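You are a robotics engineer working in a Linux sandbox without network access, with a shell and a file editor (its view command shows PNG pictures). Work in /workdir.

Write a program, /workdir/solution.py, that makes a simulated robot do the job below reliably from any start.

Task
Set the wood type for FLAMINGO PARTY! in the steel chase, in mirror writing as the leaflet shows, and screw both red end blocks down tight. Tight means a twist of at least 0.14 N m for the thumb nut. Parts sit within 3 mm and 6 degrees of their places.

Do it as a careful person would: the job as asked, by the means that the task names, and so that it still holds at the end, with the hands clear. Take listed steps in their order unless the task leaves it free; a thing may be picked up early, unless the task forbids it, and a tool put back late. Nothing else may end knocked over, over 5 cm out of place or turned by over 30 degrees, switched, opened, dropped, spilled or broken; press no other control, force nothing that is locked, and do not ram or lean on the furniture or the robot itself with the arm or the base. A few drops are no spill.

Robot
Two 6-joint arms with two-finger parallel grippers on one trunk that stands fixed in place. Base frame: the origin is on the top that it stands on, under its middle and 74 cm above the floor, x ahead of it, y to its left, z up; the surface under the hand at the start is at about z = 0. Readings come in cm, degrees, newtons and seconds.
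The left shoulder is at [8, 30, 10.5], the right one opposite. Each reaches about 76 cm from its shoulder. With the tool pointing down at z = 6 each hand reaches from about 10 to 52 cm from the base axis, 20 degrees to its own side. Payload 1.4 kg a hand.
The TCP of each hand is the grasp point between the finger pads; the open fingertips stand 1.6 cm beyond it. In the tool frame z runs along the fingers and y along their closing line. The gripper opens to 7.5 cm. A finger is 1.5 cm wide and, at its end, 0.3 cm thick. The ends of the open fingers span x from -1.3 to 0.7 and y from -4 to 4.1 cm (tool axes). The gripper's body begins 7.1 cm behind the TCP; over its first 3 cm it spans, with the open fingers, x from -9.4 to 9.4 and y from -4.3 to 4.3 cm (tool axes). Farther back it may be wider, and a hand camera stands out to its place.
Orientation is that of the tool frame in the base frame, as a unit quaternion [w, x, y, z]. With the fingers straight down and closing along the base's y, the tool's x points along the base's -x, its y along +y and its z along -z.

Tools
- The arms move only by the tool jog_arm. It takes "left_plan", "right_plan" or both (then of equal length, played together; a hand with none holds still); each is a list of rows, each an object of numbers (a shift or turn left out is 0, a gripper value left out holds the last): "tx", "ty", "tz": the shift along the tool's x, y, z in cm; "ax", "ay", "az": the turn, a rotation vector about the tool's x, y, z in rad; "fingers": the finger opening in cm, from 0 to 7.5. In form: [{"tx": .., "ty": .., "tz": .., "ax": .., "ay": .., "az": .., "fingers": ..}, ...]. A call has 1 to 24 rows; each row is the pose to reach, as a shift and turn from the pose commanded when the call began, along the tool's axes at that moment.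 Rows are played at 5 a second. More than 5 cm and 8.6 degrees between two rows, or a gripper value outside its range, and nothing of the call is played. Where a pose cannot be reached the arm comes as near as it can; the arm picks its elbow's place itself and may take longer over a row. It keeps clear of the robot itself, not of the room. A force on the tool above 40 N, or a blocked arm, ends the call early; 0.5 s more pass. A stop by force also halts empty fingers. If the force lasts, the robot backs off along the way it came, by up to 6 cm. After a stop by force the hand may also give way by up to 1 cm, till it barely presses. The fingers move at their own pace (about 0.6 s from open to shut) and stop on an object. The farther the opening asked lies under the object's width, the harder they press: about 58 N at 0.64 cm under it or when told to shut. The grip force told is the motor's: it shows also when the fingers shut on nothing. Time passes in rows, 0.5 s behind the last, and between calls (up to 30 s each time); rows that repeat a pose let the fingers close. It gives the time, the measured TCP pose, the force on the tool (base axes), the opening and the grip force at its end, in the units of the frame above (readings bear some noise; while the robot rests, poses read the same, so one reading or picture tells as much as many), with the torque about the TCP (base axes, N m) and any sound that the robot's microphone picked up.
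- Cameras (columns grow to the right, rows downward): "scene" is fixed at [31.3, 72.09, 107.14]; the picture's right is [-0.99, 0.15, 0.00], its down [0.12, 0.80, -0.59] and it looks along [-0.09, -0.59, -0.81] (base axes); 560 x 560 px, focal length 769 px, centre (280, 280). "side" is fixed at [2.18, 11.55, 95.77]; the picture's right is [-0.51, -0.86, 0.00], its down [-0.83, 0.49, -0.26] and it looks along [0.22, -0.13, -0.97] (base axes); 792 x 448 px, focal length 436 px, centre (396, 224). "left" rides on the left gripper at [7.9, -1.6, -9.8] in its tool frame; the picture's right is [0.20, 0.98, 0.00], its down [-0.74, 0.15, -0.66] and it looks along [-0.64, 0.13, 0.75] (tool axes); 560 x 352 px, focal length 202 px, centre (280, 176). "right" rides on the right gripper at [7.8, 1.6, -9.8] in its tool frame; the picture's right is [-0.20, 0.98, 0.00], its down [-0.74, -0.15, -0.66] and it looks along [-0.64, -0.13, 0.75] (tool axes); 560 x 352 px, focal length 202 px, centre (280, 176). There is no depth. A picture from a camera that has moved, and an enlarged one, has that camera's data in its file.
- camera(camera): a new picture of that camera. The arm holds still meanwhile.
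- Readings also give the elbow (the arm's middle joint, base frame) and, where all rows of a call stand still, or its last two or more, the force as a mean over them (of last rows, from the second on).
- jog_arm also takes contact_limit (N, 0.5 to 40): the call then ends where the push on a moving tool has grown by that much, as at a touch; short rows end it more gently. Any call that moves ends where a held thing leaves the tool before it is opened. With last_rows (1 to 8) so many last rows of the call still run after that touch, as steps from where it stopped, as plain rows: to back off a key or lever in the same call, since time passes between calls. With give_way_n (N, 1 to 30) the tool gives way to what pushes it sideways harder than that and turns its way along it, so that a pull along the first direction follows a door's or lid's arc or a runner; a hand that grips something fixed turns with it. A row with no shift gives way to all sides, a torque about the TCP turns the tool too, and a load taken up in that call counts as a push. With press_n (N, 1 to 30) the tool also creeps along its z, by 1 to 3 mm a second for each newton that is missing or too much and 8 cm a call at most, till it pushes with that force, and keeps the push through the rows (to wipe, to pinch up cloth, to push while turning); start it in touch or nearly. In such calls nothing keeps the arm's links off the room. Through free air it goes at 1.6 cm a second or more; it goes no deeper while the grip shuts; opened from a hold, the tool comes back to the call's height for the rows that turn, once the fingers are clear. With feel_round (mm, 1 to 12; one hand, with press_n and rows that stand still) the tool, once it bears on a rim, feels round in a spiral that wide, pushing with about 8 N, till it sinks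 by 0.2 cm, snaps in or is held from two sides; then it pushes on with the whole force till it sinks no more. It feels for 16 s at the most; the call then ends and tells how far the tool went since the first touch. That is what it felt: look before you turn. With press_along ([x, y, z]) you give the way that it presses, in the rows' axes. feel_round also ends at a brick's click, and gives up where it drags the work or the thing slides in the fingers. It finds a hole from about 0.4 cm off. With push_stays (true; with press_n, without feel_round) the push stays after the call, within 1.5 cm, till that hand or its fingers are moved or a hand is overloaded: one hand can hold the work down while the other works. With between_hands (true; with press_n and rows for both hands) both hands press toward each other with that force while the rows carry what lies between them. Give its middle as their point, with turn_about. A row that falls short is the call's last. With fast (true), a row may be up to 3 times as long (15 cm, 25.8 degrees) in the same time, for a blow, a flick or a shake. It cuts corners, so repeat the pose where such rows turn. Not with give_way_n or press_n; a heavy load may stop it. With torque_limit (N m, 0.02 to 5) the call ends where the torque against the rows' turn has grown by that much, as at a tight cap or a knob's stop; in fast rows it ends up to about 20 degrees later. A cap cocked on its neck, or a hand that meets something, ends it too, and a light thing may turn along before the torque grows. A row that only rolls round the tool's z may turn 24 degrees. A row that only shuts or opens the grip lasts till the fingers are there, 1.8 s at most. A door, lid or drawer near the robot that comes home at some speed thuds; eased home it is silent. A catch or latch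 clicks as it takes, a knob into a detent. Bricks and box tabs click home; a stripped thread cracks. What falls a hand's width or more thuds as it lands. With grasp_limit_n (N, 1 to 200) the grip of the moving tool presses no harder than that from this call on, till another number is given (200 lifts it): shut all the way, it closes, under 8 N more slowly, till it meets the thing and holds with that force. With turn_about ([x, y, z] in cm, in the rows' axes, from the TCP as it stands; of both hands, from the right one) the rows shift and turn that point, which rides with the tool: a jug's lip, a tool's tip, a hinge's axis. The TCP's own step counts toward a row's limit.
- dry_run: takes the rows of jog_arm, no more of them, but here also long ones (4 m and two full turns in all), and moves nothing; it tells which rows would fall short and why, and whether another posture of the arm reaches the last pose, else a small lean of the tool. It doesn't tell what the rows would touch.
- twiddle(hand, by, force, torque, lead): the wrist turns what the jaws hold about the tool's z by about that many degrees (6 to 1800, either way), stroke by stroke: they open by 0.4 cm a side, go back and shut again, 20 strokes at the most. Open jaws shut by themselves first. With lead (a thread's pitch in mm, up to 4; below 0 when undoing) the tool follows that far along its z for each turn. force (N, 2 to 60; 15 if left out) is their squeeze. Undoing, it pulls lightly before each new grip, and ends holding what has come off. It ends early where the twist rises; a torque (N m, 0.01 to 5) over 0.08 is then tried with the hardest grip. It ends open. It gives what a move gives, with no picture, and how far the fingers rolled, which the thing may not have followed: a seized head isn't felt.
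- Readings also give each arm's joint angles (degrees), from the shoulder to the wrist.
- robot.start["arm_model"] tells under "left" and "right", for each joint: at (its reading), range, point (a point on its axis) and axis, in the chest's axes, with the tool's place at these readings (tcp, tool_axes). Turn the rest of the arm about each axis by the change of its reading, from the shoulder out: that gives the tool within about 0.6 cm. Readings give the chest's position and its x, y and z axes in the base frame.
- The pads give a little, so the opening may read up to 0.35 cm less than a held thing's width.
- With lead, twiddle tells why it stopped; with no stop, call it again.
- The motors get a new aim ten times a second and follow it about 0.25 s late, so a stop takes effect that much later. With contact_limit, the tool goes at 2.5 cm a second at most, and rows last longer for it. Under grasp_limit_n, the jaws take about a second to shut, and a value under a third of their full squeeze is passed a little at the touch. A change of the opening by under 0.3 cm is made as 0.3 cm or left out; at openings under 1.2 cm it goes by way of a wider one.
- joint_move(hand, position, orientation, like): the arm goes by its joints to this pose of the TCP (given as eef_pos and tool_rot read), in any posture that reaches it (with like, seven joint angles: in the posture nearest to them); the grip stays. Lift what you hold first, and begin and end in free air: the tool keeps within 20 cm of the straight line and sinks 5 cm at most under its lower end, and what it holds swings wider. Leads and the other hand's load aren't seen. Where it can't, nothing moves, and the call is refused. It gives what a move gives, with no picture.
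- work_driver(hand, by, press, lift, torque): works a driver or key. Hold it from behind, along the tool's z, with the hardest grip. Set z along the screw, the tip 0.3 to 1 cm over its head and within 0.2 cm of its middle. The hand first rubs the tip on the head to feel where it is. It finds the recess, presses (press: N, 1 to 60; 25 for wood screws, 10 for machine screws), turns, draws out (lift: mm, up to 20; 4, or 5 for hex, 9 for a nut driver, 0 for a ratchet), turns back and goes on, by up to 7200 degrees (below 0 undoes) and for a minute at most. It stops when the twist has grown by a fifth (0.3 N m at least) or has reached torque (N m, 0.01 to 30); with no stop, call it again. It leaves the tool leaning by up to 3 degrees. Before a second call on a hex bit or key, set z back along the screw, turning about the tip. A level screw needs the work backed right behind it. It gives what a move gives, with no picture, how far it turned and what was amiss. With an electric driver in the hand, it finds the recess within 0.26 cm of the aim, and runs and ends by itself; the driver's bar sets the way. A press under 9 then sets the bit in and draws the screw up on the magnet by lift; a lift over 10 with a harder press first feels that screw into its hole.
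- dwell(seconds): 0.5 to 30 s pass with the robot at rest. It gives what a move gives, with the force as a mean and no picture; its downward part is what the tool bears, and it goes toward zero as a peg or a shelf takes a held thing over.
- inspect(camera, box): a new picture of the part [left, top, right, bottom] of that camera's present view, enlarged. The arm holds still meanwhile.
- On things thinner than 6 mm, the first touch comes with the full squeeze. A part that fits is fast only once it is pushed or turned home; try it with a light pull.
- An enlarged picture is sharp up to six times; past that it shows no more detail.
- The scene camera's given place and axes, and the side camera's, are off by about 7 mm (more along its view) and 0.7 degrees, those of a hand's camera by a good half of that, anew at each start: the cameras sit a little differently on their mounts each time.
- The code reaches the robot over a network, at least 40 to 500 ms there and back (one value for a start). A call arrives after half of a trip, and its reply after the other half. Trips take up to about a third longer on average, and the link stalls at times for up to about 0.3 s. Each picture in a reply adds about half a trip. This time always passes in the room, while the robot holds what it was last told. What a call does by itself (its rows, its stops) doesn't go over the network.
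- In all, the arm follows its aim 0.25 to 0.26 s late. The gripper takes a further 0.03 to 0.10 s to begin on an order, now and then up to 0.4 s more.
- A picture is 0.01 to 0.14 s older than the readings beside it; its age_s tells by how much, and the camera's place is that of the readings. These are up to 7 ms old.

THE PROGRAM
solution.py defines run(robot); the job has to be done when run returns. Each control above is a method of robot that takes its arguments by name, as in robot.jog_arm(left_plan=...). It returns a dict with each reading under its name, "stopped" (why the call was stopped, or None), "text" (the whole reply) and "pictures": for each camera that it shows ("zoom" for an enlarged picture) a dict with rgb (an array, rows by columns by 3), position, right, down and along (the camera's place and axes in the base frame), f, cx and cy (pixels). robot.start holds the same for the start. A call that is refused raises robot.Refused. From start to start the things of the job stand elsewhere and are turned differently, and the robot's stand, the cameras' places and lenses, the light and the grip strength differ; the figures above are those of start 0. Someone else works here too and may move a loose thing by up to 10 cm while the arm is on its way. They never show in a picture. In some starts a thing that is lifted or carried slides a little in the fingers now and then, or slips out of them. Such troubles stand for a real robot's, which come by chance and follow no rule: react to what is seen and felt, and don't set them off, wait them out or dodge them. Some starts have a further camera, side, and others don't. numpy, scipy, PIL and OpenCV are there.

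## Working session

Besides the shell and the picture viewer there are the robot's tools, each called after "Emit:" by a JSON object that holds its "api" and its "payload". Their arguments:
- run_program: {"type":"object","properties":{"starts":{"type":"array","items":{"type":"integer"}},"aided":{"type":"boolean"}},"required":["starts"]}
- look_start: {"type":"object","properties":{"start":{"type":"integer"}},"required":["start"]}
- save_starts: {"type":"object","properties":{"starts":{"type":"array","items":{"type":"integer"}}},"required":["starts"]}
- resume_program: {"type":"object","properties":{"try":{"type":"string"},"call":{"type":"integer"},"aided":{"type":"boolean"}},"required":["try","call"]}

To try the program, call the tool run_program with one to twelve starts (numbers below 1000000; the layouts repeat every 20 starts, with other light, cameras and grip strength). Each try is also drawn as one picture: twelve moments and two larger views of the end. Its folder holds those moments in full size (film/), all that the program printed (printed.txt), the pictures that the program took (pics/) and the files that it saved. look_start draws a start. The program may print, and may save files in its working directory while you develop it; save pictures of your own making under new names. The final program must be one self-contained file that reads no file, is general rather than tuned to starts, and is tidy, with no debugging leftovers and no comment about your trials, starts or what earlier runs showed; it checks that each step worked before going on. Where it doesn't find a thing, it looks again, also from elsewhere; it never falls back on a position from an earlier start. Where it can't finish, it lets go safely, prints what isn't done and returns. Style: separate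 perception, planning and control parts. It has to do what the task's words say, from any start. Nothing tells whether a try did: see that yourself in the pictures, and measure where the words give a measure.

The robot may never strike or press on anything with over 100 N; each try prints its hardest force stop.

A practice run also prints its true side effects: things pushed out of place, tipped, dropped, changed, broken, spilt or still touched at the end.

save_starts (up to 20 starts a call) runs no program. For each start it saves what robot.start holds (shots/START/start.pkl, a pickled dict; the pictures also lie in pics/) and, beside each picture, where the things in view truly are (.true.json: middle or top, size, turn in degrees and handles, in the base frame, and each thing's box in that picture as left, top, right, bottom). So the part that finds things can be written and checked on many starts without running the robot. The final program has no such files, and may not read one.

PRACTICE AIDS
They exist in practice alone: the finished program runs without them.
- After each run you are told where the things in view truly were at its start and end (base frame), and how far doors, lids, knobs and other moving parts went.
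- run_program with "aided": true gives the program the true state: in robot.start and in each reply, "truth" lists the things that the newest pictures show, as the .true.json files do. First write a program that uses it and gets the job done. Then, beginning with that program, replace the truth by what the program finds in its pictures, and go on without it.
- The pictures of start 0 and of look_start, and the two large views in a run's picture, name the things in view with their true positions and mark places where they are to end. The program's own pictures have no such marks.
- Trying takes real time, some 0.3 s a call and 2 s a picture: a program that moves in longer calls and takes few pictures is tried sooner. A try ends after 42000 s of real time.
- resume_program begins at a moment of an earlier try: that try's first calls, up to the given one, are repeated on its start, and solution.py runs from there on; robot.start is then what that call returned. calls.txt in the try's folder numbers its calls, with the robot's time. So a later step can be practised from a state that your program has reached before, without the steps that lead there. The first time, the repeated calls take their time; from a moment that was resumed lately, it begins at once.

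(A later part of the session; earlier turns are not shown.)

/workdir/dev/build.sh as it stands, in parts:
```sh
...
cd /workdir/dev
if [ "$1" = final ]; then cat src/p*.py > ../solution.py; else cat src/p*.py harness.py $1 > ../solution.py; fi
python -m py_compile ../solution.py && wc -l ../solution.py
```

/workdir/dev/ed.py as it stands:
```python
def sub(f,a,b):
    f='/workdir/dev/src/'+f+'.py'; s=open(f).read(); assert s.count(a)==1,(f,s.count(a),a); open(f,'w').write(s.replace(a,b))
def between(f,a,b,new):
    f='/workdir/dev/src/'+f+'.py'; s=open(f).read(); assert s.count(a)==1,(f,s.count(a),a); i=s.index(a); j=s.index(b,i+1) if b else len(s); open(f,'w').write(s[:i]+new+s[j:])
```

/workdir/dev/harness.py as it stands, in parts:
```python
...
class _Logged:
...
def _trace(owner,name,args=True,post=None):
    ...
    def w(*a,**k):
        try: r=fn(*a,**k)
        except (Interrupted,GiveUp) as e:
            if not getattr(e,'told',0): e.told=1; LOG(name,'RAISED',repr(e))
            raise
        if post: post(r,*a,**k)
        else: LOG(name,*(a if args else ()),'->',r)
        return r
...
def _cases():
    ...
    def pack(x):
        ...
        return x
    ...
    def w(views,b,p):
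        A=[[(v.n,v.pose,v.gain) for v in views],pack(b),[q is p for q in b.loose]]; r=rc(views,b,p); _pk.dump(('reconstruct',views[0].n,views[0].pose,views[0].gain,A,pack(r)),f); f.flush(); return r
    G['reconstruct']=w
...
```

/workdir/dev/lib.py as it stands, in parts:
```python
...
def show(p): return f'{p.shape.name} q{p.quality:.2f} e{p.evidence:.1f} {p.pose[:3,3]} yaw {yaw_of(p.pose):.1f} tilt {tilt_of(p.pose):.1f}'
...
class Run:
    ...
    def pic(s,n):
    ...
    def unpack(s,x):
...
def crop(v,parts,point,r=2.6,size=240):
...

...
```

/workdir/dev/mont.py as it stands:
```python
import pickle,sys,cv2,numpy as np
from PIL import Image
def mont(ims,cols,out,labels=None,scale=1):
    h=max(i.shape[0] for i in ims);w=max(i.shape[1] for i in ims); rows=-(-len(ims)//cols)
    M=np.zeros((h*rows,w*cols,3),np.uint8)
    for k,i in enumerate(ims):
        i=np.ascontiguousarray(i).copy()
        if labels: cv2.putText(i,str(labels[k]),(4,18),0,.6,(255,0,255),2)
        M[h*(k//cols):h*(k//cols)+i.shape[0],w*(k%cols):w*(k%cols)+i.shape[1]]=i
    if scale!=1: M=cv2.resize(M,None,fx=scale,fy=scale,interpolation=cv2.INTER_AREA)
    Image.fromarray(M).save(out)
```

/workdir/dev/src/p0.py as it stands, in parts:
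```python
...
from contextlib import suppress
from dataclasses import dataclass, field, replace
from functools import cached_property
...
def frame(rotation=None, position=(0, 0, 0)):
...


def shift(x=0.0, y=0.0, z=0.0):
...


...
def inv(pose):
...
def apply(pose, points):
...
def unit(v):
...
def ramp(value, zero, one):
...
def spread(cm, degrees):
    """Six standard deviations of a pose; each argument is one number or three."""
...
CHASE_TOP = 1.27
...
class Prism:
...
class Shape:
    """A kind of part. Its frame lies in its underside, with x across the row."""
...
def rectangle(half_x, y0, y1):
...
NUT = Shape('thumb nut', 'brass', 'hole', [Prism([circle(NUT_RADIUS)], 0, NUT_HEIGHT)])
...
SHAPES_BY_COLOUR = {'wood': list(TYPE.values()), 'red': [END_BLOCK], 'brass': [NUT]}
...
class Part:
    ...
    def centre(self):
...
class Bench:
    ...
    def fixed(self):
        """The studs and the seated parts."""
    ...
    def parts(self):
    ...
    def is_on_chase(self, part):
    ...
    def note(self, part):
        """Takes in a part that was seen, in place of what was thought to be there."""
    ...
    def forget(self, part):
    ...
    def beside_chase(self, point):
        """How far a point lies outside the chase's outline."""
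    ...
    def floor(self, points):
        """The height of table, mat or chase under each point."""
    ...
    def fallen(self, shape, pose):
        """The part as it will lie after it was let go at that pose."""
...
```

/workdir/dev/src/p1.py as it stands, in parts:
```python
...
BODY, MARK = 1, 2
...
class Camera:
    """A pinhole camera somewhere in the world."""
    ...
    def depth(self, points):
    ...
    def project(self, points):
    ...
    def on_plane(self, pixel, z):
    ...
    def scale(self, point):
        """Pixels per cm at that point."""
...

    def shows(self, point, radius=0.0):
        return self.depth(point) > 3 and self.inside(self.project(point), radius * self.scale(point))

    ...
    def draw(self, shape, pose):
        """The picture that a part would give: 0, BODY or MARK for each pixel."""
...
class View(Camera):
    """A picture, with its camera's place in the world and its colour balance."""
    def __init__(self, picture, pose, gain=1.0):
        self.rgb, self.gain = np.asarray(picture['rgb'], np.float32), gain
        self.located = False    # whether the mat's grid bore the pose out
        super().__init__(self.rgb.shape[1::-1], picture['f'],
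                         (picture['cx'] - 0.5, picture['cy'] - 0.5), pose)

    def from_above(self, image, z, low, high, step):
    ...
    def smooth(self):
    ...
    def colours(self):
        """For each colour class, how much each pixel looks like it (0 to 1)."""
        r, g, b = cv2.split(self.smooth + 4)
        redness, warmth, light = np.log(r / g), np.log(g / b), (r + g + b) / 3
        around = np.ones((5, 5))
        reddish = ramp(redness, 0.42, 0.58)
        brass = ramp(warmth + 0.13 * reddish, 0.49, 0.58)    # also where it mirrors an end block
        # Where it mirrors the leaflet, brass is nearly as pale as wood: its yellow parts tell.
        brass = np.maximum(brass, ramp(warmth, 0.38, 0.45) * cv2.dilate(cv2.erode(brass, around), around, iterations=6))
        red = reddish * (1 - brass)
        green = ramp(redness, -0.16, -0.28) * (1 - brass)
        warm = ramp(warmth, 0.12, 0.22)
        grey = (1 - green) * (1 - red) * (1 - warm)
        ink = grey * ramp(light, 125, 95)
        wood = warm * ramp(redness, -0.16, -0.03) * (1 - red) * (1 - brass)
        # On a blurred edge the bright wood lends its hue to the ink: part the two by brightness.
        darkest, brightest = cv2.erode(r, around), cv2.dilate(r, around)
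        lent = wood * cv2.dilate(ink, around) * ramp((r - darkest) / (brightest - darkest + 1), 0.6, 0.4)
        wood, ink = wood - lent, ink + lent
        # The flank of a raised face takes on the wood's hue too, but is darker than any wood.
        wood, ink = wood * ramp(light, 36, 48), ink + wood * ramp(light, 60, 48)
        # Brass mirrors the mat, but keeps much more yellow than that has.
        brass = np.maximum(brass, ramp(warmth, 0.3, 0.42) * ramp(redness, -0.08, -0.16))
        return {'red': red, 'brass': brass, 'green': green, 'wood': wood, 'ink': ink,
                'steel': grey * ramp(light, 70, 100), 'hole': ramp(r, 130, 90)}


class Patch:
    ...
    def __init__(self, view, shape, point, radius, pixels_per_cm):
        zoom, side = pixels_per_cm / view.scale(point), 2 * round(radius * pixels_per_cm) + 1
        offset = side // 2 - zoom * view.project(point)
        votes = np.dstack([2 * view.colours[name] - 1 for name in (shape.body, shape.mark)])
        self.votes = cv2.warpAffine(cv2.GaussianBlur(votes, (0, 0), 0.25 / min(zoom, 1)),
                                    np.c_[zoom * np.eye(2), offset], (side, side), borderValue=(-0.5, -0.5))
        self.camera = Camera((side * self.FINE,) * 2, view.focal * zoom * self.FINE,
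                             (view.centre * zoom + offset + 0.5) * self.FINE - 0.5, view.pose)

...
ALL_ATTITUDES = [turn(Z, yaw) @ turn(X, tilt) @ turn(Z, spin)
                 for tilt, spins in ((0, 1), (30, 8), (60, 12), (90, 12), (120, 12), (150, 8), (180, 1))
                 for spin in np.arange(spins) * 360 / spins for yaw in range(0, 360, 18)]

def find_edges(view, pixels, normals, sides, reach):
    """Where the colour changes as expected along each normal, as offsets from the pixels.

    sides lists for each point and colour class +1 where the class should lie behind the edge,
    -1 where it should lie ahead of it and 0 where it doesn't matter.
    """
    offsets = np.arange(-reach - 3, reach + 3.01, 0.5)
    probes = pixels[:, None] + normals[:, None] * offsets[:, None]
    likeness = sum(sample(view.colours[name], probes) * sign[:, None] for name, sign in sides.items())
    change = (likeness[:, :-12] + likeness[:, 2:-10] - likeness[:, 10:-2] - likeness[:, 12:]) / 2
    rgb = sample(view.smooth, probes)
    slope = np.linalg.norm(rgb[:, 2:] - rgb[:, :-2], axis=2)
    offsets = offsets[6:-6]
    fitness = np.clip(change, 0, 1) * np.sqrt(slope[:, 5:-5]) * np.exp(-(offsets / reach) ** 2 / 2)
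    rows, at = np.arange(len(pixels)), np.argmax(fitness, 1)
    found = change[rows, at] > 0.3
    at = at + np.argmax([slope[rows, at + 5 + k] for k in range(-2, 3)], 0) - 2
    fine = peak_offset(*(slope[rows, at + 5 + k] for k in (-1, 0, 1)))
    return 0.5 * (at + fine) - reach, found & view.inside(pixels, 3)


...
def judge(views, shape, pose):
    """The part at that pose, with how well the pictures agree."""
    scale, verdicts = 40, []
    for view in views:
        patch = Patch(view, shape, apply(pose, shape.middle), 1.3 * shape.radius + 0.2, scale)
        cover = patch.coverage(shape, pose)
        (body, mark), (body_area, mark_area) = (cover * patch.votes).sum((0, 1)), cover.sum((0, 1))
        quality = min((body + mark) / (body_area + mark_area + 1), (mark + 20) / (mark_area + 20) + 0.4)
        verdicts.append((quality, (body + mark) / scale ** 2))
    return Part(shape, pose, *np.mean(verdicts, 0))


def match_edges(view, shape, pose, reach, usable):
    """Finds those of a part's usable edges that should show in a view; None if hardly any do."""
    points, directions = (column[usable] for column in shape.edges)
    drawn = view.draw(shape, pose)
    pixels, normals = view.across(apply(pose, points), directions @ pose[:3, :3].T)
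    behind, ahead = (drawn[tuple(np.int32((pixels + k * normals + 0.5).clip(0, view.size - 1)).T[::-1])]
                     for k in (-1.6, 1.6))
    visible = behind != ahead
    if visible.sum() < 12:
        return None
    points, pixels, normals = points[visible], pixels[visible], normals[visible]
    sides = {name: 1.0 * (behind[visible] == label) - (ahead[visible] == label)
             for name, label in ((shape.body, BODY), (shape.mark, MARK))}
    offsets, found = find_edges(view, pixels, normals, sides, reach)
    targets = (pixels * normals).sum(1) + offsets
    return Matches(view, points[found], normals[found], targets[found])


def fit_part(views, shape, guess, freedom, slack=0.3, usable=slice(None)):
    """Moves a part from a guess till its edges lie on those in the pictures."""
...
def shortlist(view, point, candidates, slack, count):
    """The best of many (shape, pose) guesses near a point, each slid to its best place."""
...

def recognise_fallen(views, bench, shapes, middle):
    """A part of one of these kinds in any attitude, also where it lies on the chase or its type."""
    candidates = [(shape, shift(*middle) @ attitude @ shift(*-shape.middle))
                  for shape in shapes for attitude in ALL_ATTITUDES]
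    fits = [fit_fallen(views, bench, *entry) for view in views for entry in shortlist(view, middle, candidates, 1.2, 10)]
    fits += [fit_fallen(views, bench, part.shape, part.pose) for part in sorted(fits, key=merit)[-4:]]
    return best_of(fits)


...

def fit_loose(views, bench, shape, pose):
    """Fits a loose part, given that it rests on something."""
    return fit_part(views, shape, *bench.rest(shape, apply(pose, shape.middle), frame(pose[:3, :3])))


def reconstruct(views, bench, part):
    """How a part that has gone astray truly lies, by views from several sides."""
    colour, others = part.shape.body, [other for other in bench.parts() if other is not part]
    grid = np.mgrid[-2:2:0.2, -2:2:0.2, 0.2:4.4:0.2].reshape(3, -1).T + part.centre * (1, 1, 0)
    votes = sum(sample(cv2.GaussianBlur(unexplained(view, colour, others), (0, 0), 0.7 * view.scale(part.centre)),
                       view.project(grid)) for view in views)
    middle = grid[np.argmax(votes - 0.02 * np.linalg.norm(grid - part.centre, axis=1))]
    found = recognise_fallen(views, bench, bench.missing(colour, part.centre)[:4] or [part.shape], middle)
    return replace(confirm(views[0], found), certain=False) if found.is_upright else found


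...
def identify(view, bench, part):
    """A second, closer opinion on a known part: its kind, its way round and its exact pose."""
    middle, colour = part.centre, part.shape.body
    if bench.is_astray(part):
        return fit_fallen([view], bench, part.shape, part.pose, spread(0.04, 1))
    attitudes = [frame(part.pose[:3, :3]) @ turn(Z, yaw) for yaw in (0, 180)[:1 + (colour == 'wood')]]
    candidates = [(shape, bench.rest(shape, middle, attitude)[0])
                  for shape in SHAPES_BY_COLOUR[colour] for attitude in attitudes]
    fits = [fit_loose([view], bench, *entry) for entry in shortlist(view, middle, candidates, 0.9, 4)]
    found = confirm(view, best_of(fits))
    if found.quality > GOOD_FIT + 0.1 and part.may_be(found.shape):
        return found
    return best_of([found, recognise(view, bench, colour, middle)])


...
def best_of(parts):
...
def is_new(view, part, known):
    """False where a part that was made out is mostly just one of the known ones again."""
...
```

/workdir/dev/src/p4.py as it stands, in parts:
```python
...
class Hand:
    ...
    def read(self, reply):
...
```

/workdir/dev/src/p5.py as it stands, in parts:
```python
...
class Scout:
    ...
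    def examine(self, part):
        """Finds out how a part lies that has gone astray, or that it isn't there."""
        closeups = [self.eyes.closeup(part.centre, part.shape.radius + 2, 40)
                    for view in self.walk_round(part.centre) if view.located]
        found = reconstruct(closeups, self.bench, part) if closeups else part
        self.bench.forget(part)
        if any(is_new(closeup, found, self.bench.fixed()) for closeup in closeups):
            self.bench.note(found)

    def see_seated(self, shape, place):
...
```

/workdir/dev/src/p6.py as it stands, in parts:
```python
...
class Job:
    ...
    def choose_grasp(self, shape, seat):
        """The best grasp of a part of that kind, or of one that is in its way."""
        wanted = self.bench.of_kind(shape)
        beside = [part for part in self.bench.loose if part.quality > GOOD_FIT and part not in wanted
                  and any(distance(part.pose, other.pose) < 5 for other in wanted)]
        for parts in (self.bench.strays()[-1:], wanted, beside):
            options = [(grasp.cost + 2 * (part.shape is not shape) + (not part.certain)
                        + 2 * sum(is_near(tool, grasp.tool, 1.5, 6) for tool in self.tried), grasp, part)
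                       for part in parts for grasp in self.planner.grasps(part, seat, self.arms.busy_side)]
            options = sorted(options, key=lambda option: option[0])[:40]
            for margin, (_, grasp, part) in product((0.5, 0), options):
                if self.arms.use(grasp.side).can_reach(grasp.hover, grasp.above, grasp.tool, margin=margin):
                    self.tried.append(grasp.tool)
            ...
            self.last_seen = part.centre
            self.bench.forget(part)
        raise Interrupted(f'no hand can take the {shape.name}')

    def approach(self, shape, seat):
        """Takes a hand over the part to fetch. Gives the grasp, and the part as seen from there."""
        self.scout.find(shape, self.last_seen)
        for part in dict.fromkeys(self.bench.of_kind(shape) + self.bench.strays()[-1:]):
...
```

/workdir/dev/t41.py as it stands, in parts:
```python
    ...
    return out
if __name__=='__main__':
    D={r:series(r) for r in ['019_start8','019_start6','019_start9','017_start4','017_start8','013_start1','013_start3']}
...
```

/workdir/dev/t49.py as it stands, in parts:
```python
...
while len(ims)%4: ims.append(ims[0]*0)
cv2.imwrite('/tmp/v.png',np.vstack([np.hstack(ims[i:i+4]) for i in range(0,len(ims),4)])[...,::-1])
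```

```bash
cd /workdir/dev; grep -h fingertips ../runs/025*/trace.txt | cut -c1-100; for s in 9 12; do echo; grep -E "DROP|RAISED|install |unbook|reconstruct" ../runs/025_start$s/trace.txt | sed -E 's/ t[0-9]+ / /; s/ +/ /g; s/Interrupted//; s/RAISED//; s/install ([^ ]+).*/OK \1/' | cut -c1-100 | head -70; done
```

```text
#9 t5 fingertips (-1 1) [ 0.07 -0.31 -0.24] [-0.11  0.09  0.06]
#16 t13 fingertips () [-0.04 -0.29 -0.73] [ 0.08 -0.04 -0.2 ]
#20 t17 fingertips () [-0.11 -0.3  -0.73] [ 0.03  0.18 -0.09]
#31 t23 fingertips (-1 1) [ 0.01  0.19 -0.1 ] [ 0.06 -0.14  0.26]
#39 t34 fingertips (1) [ 0.21 -0.06 -0.22] [ 0.01 -0.08  0.24]
#44 t40 fingertips () [ 0.22 -0.14 -0.23] [-0.26 -0.09 -0.01]
#10 t5 fingertips (-1 1) [ 0.34 -0.1  -0.11] [ 0.08 -0.08  0.05]
#17 t19 fingertips () [ 0.24 -0.37 -0.16] [ 0.24 -0.11  0.23]
#20 t25 fingertips () [ 0.17 -0.44 -0.18] [-0.05  0.13  0.34]
#30 t31 fingertips (-1 1) [ 0.   -0.06  0.03] [-0.01  0.09 -0.03]
#38 t42 fingertips () [ 0.38 -0.19  0.51] [-0.05  0.25  0.26]
#41 t51 fingertips () [ 0.39 -0.28  0.49] [-0.44  0.21  0.27]

#62 OK F
#73 DROP L [-1.88 -12.04 3.44 y-0.2 t0.6]
#74 bring_to_seat  ('dropped')
#106 OK L
#128 OK A
#152 OK M
#164 DROP I [0.93 4.56 3.51 y-0.1 t0.5]
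#165 bring_to_seat  ('dropped')
#179 fetch  ('the ! was taken for the I')
#196 reconstruct -> <I? q0.61 [0.75 4.75 1.31 y179.3 t89.9]>
#196 choose_grasp  ('no hand can take the I')
#221 reconstruct -> <I? q0.74 [1.46 4.71 2.27 y-178.3 t24.6]>
#232 bring_to_seat  ("the I doesn't go into its place as it is held")
#255 reconstruct -> <I? q0.92 [4.82 -4.65 0.04 y59.5 t0.0]>
#278 OK I
#289 DROP N [0.83 -11.10 3.49 y0.1 t0.3]
#290 bring_to_seat  ('dropped')
#307 fetch  ('the N needs another grasp')
#319 fetch  ('the N needs another grasp')
#350 OK N
#375 OK G
#402 OK O
#412 DROP flamingo [-3.12 -0.88 3.34 y-0.3 t1.4]
#413 bring_to_seat  ('dropped')
#435 unbook [2.70 -1.55 0.42 y0.0 t0.0] -> None
#435 unbook [2.70 -0.04 0.42 y0.0 t0.0] -> None
#450 reconstruct -> <flamingo? q0.90 [-3.13 -0.96 2.77 y-26.3 t0.5]>
#465 reconstruct -> <O? q0.56 [-2.30 3.01 -0.37 y4.5 t5.4]>
#470 fetch  ("the G isn't where it was")
#562 find  GiveUp("the I can't be found")

#54 DROP F [-6.17 -17.76 3.37 y0.1 t0.4]
#55 bring_to_seat  ('dropped')
#82 OK F
#93 DROP L [-1.85 -10.31 3.59 y0.0 t0.2]
#94 bring_to_seat  ('dropped')
#117 reconstruct -> <L? q0.82 [-1.86 -11.35 1.99 y0.2 t13.3]>
#122 fetch  ("the L isn't where it was")
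#141 reconstruct -> <L? q0.82 [-1.86 -11.34 1.98 y0.2 t13.6]>
#146 fetch  ("the L isn't where it was")
#165 reconstruct -> <L? q0.83 [-1.87 -11.34 2.00 y0.5 t15.1]>
#169 fetch  ('the L needs another grasp')
#184 reconstruct -> <L? q0.84 [-1.82 -10.59 0.82 y0.1 t89.9]>
#192 bring_to_seat  ("the L doesn't go into its place as it is held")
#223 OK L
#233 DROP A [-1.93 -19.74 3.42 y-19.3 t0.3]
#234 bring_to_seat  ('dropped')
#261 OK A
#284 OK M
#297 reconstruct -> <A? q0.98 [-2.95 -17.16 2.31 y-103.4 t0.1]>
#302 fetch  ('the ! was taken for the I')
#325 OK I
#338 DROP N [0.89 -12.02 3.41 y0.1 t0.1]
#339 bring_to_seat  ('dropped')
#361 reconstruct -> <A? q0.98 [-10.06 -21.48 2.31 y-103.1 t0.3]>
#369 install  ('the A is in the way')
#377 glide  ('the right arm was stopped: stopped in row 4 (right hand): the held thing left the tool
#410 OK N
#421 DROP G [1.37 -4.08 3.62 y-0.2 t0.4]
#422 bring_to_seat  ('dropped')
#449 reconstruct -> <G? q0.78 [1.39 -4.26 0.06 y1.1 t0.2]>
#457 bring_to_seat  ("the G doesn't go into its place as it is held")
#495 OK G
#510 DROP O [-1.07 13.67 3.34 y-0.0 t0.3]
#511 bring_to_seat  ('dropped')
#545 OK O
#556 DROP flamingo [-2.55 0.55 3.55 y0.1 t1.0]
#557 bring_to_seat  ('dropped')
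#578 unbook [2.70 -0.05 0.42 y0.0 t0.0] -> None
#593 reconstruct -> <flamingo? q0.90 [-2.75 0.21 2.78 y-21.5 t0.4]>
#607 reconstruct -> <O? q0.90 [-2.33 3.88 0.45 y0.1 t0.6]>
#615 install  ('the O is in the way')
#658 reconstruct -> <flamingo? q0.89 [-2.65 0.39 3.14 y-89.1 t13.9]>
#666 install  ('the flamingo is in the way')
#698 reconstruct -> <G? q0.47 [-2.88 1.71 -0.49 y-92.5 t15.3]>
#698 choose_grasp  ('no hand can take the N')
#724 reconstruct -> <G? q0.44 [-2.69 0.51 -0.70 y-5.3 t14.4]>
#724 choose_grasp  ('no hand can take the N')
#750 reconstruct -> <G? q0.46 [-2.21 0.62 -0.59 y2.5 t12.6]>
#750 choose_grasp  ('no hand can take the N')
#776 reconstruct -> <G? q0.46 [-2.39 1.10 -0.60 y9.3 t3.0]>
#776 choose_grasp  ('no hand can take the N')
#802 reconstruct -> <G? q0.43 [-2.71 0.38 -0.73 y-6.0 t17.0]>
#802 choose_grasp  ('no hand can take the N')
#828 reconstruct -> <G? q0.45 [-2.20 0.53 -0.66 y3.1 t13.2]>
#828 choose_grasp  ('no hand can take the N')
#854 reconstruct -> <G? q0.43 [-2.20 0.73 -0.65 y1.0 t9.4]>
#854 choose_grasp  ('no hand can take the N')
#880 reconstruct -> <G? q0.47 [-2.39 1.13 -0.56 y8.4 t2.3]>
#880 choose_grasp  ('no hand can take the N')
#906 reconstruct -> <G? q0.42 [-2.49 1.15 -0.65 y9.7 t4.4]>
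#906 choose_grasp  ('no hand can take the N')
#932 reconstruct -> <G? q0.46 [-2.40 1.07 -0.62 y9.4 t2.0]>
#932 choose_grasp  ('no hand can take the N')
#958 reconstruct -> <G? q0.43 [-2.21 0.60 -0.71 y4.8 t10.6]>
#958 choose_grasp  ('no hand can take the N')
#984 reconstruct -> <G? q0.45 [-2.19 0.70 -0.63 y2.2 t10.5]>
#984 choose_grasp  ('no hand can take the N')
#1010 reconstruct -> <N? q0.47 [-2.22 1.90 0.05 y5.5 t43.0]>
#1010 choose_grasp  ('no hand can take the N')
#1036 reconstruct -> <N? q0.60 [-2.25 1.38 0.51 y1.3 t35.1]>
```

```bash
cd /workdir/dev; cat > t52.py <<'E'
from lib import *
def cases(rn):
    R=Run(rn)
    for name,n,pose,gain,A,r in R.cases:
        if name=='reconstruct':
            views=[View(R.pic(k),p,g) for k,p,g in A[0]]; b=R.unpack(A[1]); part=b.loose[A[2].index(True)] if True in A[2] else R.unpack(r)
            yield A[0][-1][0],views,b,part,R.unpack(r)
if __name__=='__main__':
    rows=[]; redo='-r' in sys.argv
    for a in sys.argv[1:]:
        if a[0]=='-': continue
        rn,*ns=a.split(':')
        for n,views,b,part,res in cases(rn):
            if ns and str(n) not in ns: continue
            if redo: t=time.time(); res=reconstruct(views,b,part); print(n,show(res),round(time.time()-t,1))
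            ims=[crop(v,[res],res.centre,3.0,200) for v in views]; ims+=[ims[0]*0]*(3-len(ims))
            cv2.putText(ims[0],f'{n} {res.shape.name[:4]} {res.quality:.2f}',(3,16),0,0.55,(255,0,255),2); rows.append(np.hstack(ims))
    while len(rows)%2: rows.append(rows[0]*0)
    cv2.imwrite('/tmp/v.png',np.vstack([np.hstack(rows[i:i+2]) for i in range(0,len(rows),2)])[...,::-1])
E
python t52.py 025_start9:196:221:450:465 025_start12:117:184:449:607:658:698
```

```text
(no output)
```

View /tmp/v.png

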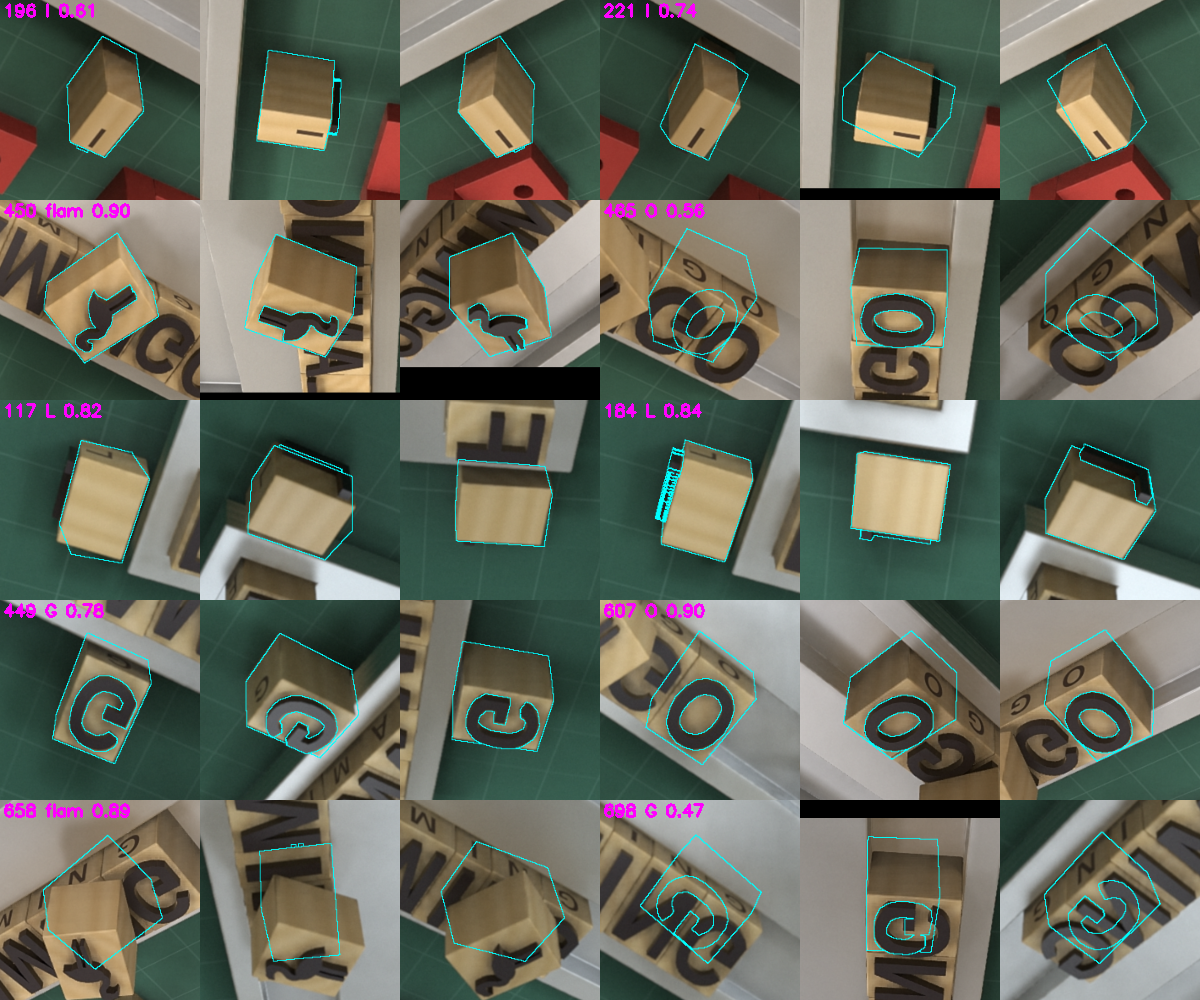

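```bash
cd /workdir/dev; cat > t53.py <<'E'
from t52 import *
rows=[]
for a in sys.argv[1:]:
    rn,*ns=a.split(':')
    for n,views,b,part,res in cases(rn):
        if str(n) not in ns: continue
        ims=[]
        for v in views:
            ims.append(crop(v,[],res.centre,2.4,190)); c=v.colours
            w=View({'rgb':255*np.dstack([c['wood'],c['green'],c['ink']]),'f':v.focal,'cx':v.centre[0]+.5,'cy':v.centre[1]+.5},v.pose)
            ims.append(crop(w,[],res.centre,2.4,190))
            d=v.draw(res.shape,res.pose); m=cv2.erode(np.uint8(d==2),np.ones((2,2)))>0
            g=cv2.dilate(np.uint8(d>0),np.ones((25,25)))>cv2.dilate(np.uint8(d>0),np.ones((9,9)))
            g&=c['green']>0.5
            print(n,'ink',np.median(v.smooth[m],0) if m.sum() else '', 'mat p3',np.percentile(v.smooth[g].mean(1),3) if g.sum() else '', 'q',round(judge([v],res.shape,res.pose).quality,2))
        rows.append(np.hstack(ims))
cv2.imwrite('/tmp/v.png',np.vstack(rows)[...,::-1])
E
python t53.py 025_start9:196 025_start12:117:184
```

```text
196 ink [54.81 51.69 42.4 ] mat p3 25.956358 q 0.87
196 ink [14.2  17.88 12.83] mat p3 30.218084 q 0.12
196 ink [53.66 40.97 33.85] mat p3 30.036217 q 0.86
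117 ink  mat p3 34.237225 q 0.93
117 ink [24.58 20.57 15.14] mat p3 14.148816 q 0.74
117 ink  mat p3 37.319572 q 0.79
184 ink [38.85 41.82 34.46] mat p3 40.312653 q 0.94
184 ink [59.3  58.23 54.49] mat p3 34.46347 q 0.98
184 ink [26.15 23.48 17.36] mat p3 38.636864 q 0.59
```

View /tmp/v.png

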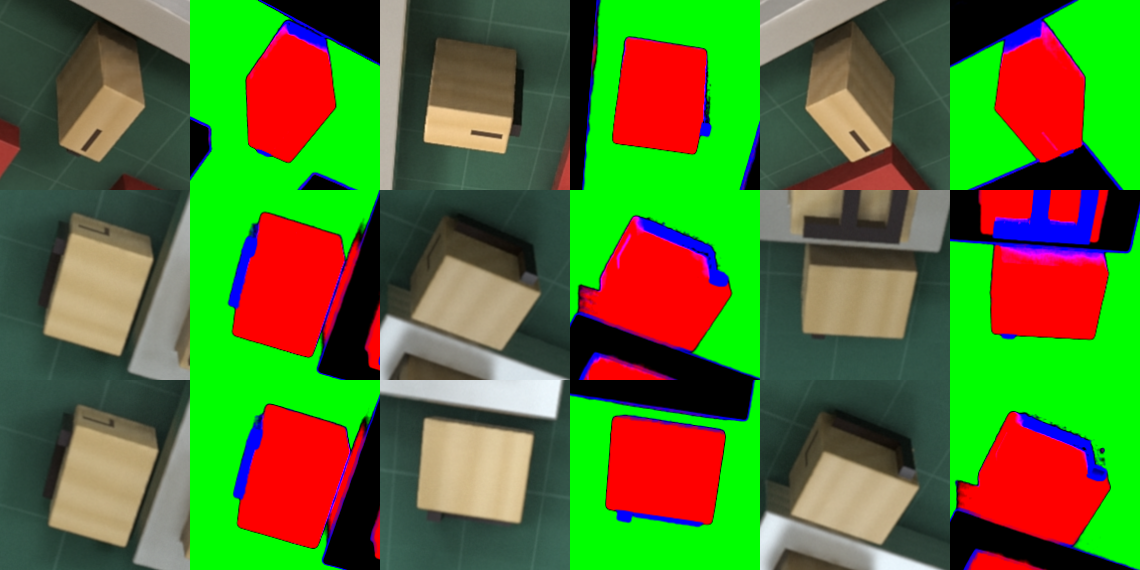

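```bash
cd /workdir/dev; python - <<'E'
from ed import *
sub('p1','''        # Brass mirrors the mat, but''','''        # Or it mirrors the mat, and is darker than that.
        green, ink = green * ramp(light, 21, 27), ink + green * ramp(light, 27, 21)
        # Brass mirrors the mat, but''')
sub('p1','''        self.located = False    # whether the mat's grid bore the pose out
''','''        self.located = False    # whether the mat's grid bore the pose out
        self.hidden = np.zeros(self.rgb.shape[:2], bool)    # where known things would hide a part,
        self.accounted = None                               # and where they look as expected (0 to 1)
''')
between('p1','''        votes = np.dstack([2 * view.colours''','''        self.camera = Camera(''','''        likeness = np.dstack([view.colours[name] for name in (shape.body, shape.mark)])
        matches = votes = 2 * likeness - 1
        if view.accounted is not None:
            hidden = view.hidden[..., None]
            votes = np.minimum(votes, likeness - view.accounted[..., None])
            matches, votes = np.where(hidden, matches.clip(0.6), matches), np.where(hidden, votes.clip(0), votes)
        both = cv2.warpAffine(cv2.GaussianBlur(np.dstack([matches, votes]), (0, 0), 0.25 / min(zoom, 1)),
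                              np.c_[zoom * np.eye(2), offset], (side, side), borderValue=(-0.5,) * 4)
        # For body and mark: how well each pixel fits, and how much it speaks for a further part.
        self.matches, self.votes = both[..., :2].copy(), both[..., 2:].copy()
''')
between('p1','''        (body, mark), (body_area''','''    return Part(shape, pose, *np.mean''','''        (body, mark), (body_area, mark_area) = (cover * patch.matches).sum((0, 1)), cover.sum((0, 1))
        quality = (body + mark) / (body_area + mark_area + 1)
        if unit(apply(inv(pose), view.pose[:3, 3]))[2] > 0.35:      # the face shows, and has to fit
            quality = min(quality, (mark + 20) / (mark_area + 20) + 0.4)
        verdicts.append((quality, (cover * patch.votes).sum() / scale ** 2))
''')
sub('p1','''    visible = behind != ahead
''','''    visible = (behind != ahead) & ~view.hidden[view.index(pixels)]
''')
sub('p1','''    behind, ahead = (drawn[tuple(np.int32((pixels + k * normals + 0.5).clip(0, view.size - 1)).T[::-1])]
                     for k in (-1.6, 1.6))
''','''    behind, ahead = (drawn[view.index(pixels + k * normals)] for k in (-1.6, 1.6))
''')
sub('p1','''    def shows(self, point''','''    def index(self, pixels):
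        """The rows and columns nearest to these pixels."""
        return tuple(np.int32((pixels + 0.5).clip(0, self.size - 1)).T[::-1])

    def shows(self, point''')
between('p1','def recognise_fallen(','def fit_loose(','''def in_context(view, bench, colour, point):
    """The view, with what the chase and the known parts hide and explain of a part at a point."""
    known = [part for part in bench.parts() if part.certain and view.shows(part.centre, -part.shape.radius)]
    walls = [Part(WALL_PIECE, bench.chase @ shift(*at)) for at in WALL_PIECES if bench.beside_chase(point) < 3]
    expected, hidden = np.zeros((2, *view.size[::-1]), np.uint8)
    for part in sorted(known + walls, key=lambda part: -view.depth(part.centre)):
        drawn = view.draw(part.shape, part.pose)
        if part.shape.body == colour:
            expected = np.where(drawn, drawn, expected)
        if view.depth(part.centre) < view.depth(point) - 0.3:
            hidden |= drawn
    play = np.ones((round(0.2 * view.scale(point)) | 1,) * 2)
    shape, result = SHAPES_BY_COLOUR[colour][0], copy(view)
    result.hidden = hidden > 0
    result.accounted = sum(view.colours[name] * cv2.dilate(np.uint8(expected == label), play)
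                           for name, label in ((shape.body, BODY), (shape.mark, MARK)))
    return result


def recognise_fallen(views, bench, shapes, middle):
    """A part of one of these kinds in any attitude, also where it lies on the chase or its type."""
    views = [in_context(view, bench, shapes[0].body, middle) for view in views]
    candidates = [(shape, shift(*middle) @ attitude @ shift(*-shape.middle))
                  for shape in shapes for attitude in ALL_ATTITUDES]
    fits = [fit_fallen(views, bench, *entry) for view in views for entry in shortlist(view, middle, candidates, 1.2, 10)]
    for _ in range(2):      # a box looks much the same on any of its faces: try them all
        best = best_of(fits)
        turned = [judge(views, shape, best.pose @ shift(*best.shape.middle) @ quarter @ shift(*-shape.middle))
                  for shape in shapes for quarter in QUARTER_TURNS]
        fits += [fit_fallen(views, bench, part.shape, part.pose) for part in sorted(turned, key=merit)[-6:]]
    return best_of(fits)


def fit_fallen(views, bench, shape, pose, freedom=spread(0.7, 15)):
    """Fits a part that may lean on anything."""
    part = fit_part(views, shape, pose, freedom, 0.45)
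    if shape is NUT:
        axis = part.pose[:3, 2] * np.sign(part.pose[2, 2])
        level = unit(np.cross(Z + 1e-3 * X, axis))
        part.pose = frame(np.c_[level, np.cross(axis, level), axis], part.centre) @ shift(*-shape.middle)
    core = apply(part.pose, 0.7 * shape.corners + 0.3 * shape.middle)
    if (core[:, 2] < bench.floor(core)).any():
        part.evidence *= 0.7
    if not bench.is_on_chase(part):
        lying = bench.fallen(shape, part.pose)
        middle = views[0].on_plane(views[0].project(part.centre), lying.centre[2])
        resting = fit_loose(views, bench, shape, shift(*(middle - lying.centre)) @ lying.pose)
        part = resting if resting.quality > part.quality - 0.06 / len(views) else part
    return replace(part, certain=False)


''')
sub('p1','''

def find_edges(''','''QUARTER_TURNS = [frame(rotation) for rotation in Rotation.create_group('O').as_matrix()]
WALL_PIECE = Shape('piece of a wall', 'steel', 'steel', [Prism([rectangle(0.5, -0.5, 0.5)], -CHASE_TOP, 0)])
WALL_PIECES = ([(x, y, CHASE_TOP) for x in (-4.5, -0.9, 0, 0.9, 4.5) for y in np.linspace(-9.9, 9.9, 21)]
               + [(x, y, CHASE_TOP) for x in np.linspace(-3.6, 3.6, 9) for y in (-9.9, 9.9)])


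def find_edges(''')
sub('p1','''        if view.depth(part.centre) < view.depth(point) - 0.3:
''','''        if view.depth(part.centre) < view.depth(point):
''')
sub('p1','''        return fit_fallen([view], bench, part.shape, part.pose, spread(0.04, 1))
''','''        return fit_fallen([in_context(view, bench, colour, middle)], bench, part.shape, part.pose, spread(0.04, 1))
''')
sub('p1','''    colour, others = part.shape.body, [other for other in bench.parts() if other is not part]
''','''    colour, others = part.shape.body, bench.parts()
''')
sub('p0','from dataclasses import','from copy import copy\nfrom dataclasses import')
sub('p5','''        found = reconstruct(closeups, self.bench, part) if closeups else part
        self.bench.forget(part)
        if any(is_new(closeup, found, self.bench.fixed()) for closeup in closeups):
            self.bench.note(found)
''','''        self.bench.forget(part)
        if closeups:
            found = reconstruct(closeups, self.bench, part)
            if any(is_new(closeup, found, self.bench.fixed()) for closeup in closeups):
                self.bench.note(found)
''')
s=open('harness.py').read()
s=s.replace("pack(b),[q is p for q in b.loose]]","pack(b),pack(p)]"); open('harness.py','w').write(s)
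s=open('t52.py').read()
s=s.replace("part=b.loose[A[2].index(True)] if True in A[2] else R.unpack(r)","part=R.unpack(A[2]) if isinstance(A[2],tuple) else b.loose[A[2].index(True)]; b.forget(part)"); open('t52.py','w').write(s)
E
python t52.py -r 025_start9:196:221:450:465 025_start12:117:184:449:607:658:698
```

```text
196 I q0.88 e5.2 [0.75 4.75 1.31] yaw 179.3 tilt 90.1 23.9
221 I q0.90 e5.3 [0.8  4.73 1.29] yaw 179.6 tilt 90.1 24.4
450 flamingo q0.93 e5.9 [-3.13 -0.96  2.77] yaw -26.3 tilt 0.5 16.3
465 O q0.58 e2.9 [-2.3   3.03 -0.38] yaw 3.9 tilt 4.9 17.8
117 L q0.92 e6.7 [ -1.81 -10.59   0.82] yaw -0.0 tilt 90.0 23.9
184 L q0.95 e6.9 [ -1.82 -10.59   0.82] yaw 0.1 tilt 89.9 23.0
449 G q0.81 e6.3 [ 1.39 -4.26  0.06] yaw 1.2 tilt 0.2 12.5
607 O q0.84 e6.5 [-2.35  3.88  0.45] yaw -0.6 tilt 0.5 19.8
658 G q0.85 e2.7 [-2.35  1.88  0.42] yaw -0.7 tilt 0.8 26.7
698 N q0.53 e1.9 [-1.97  1.23 -1.02] yaw 2.3 tilt 22.2 19.7
```

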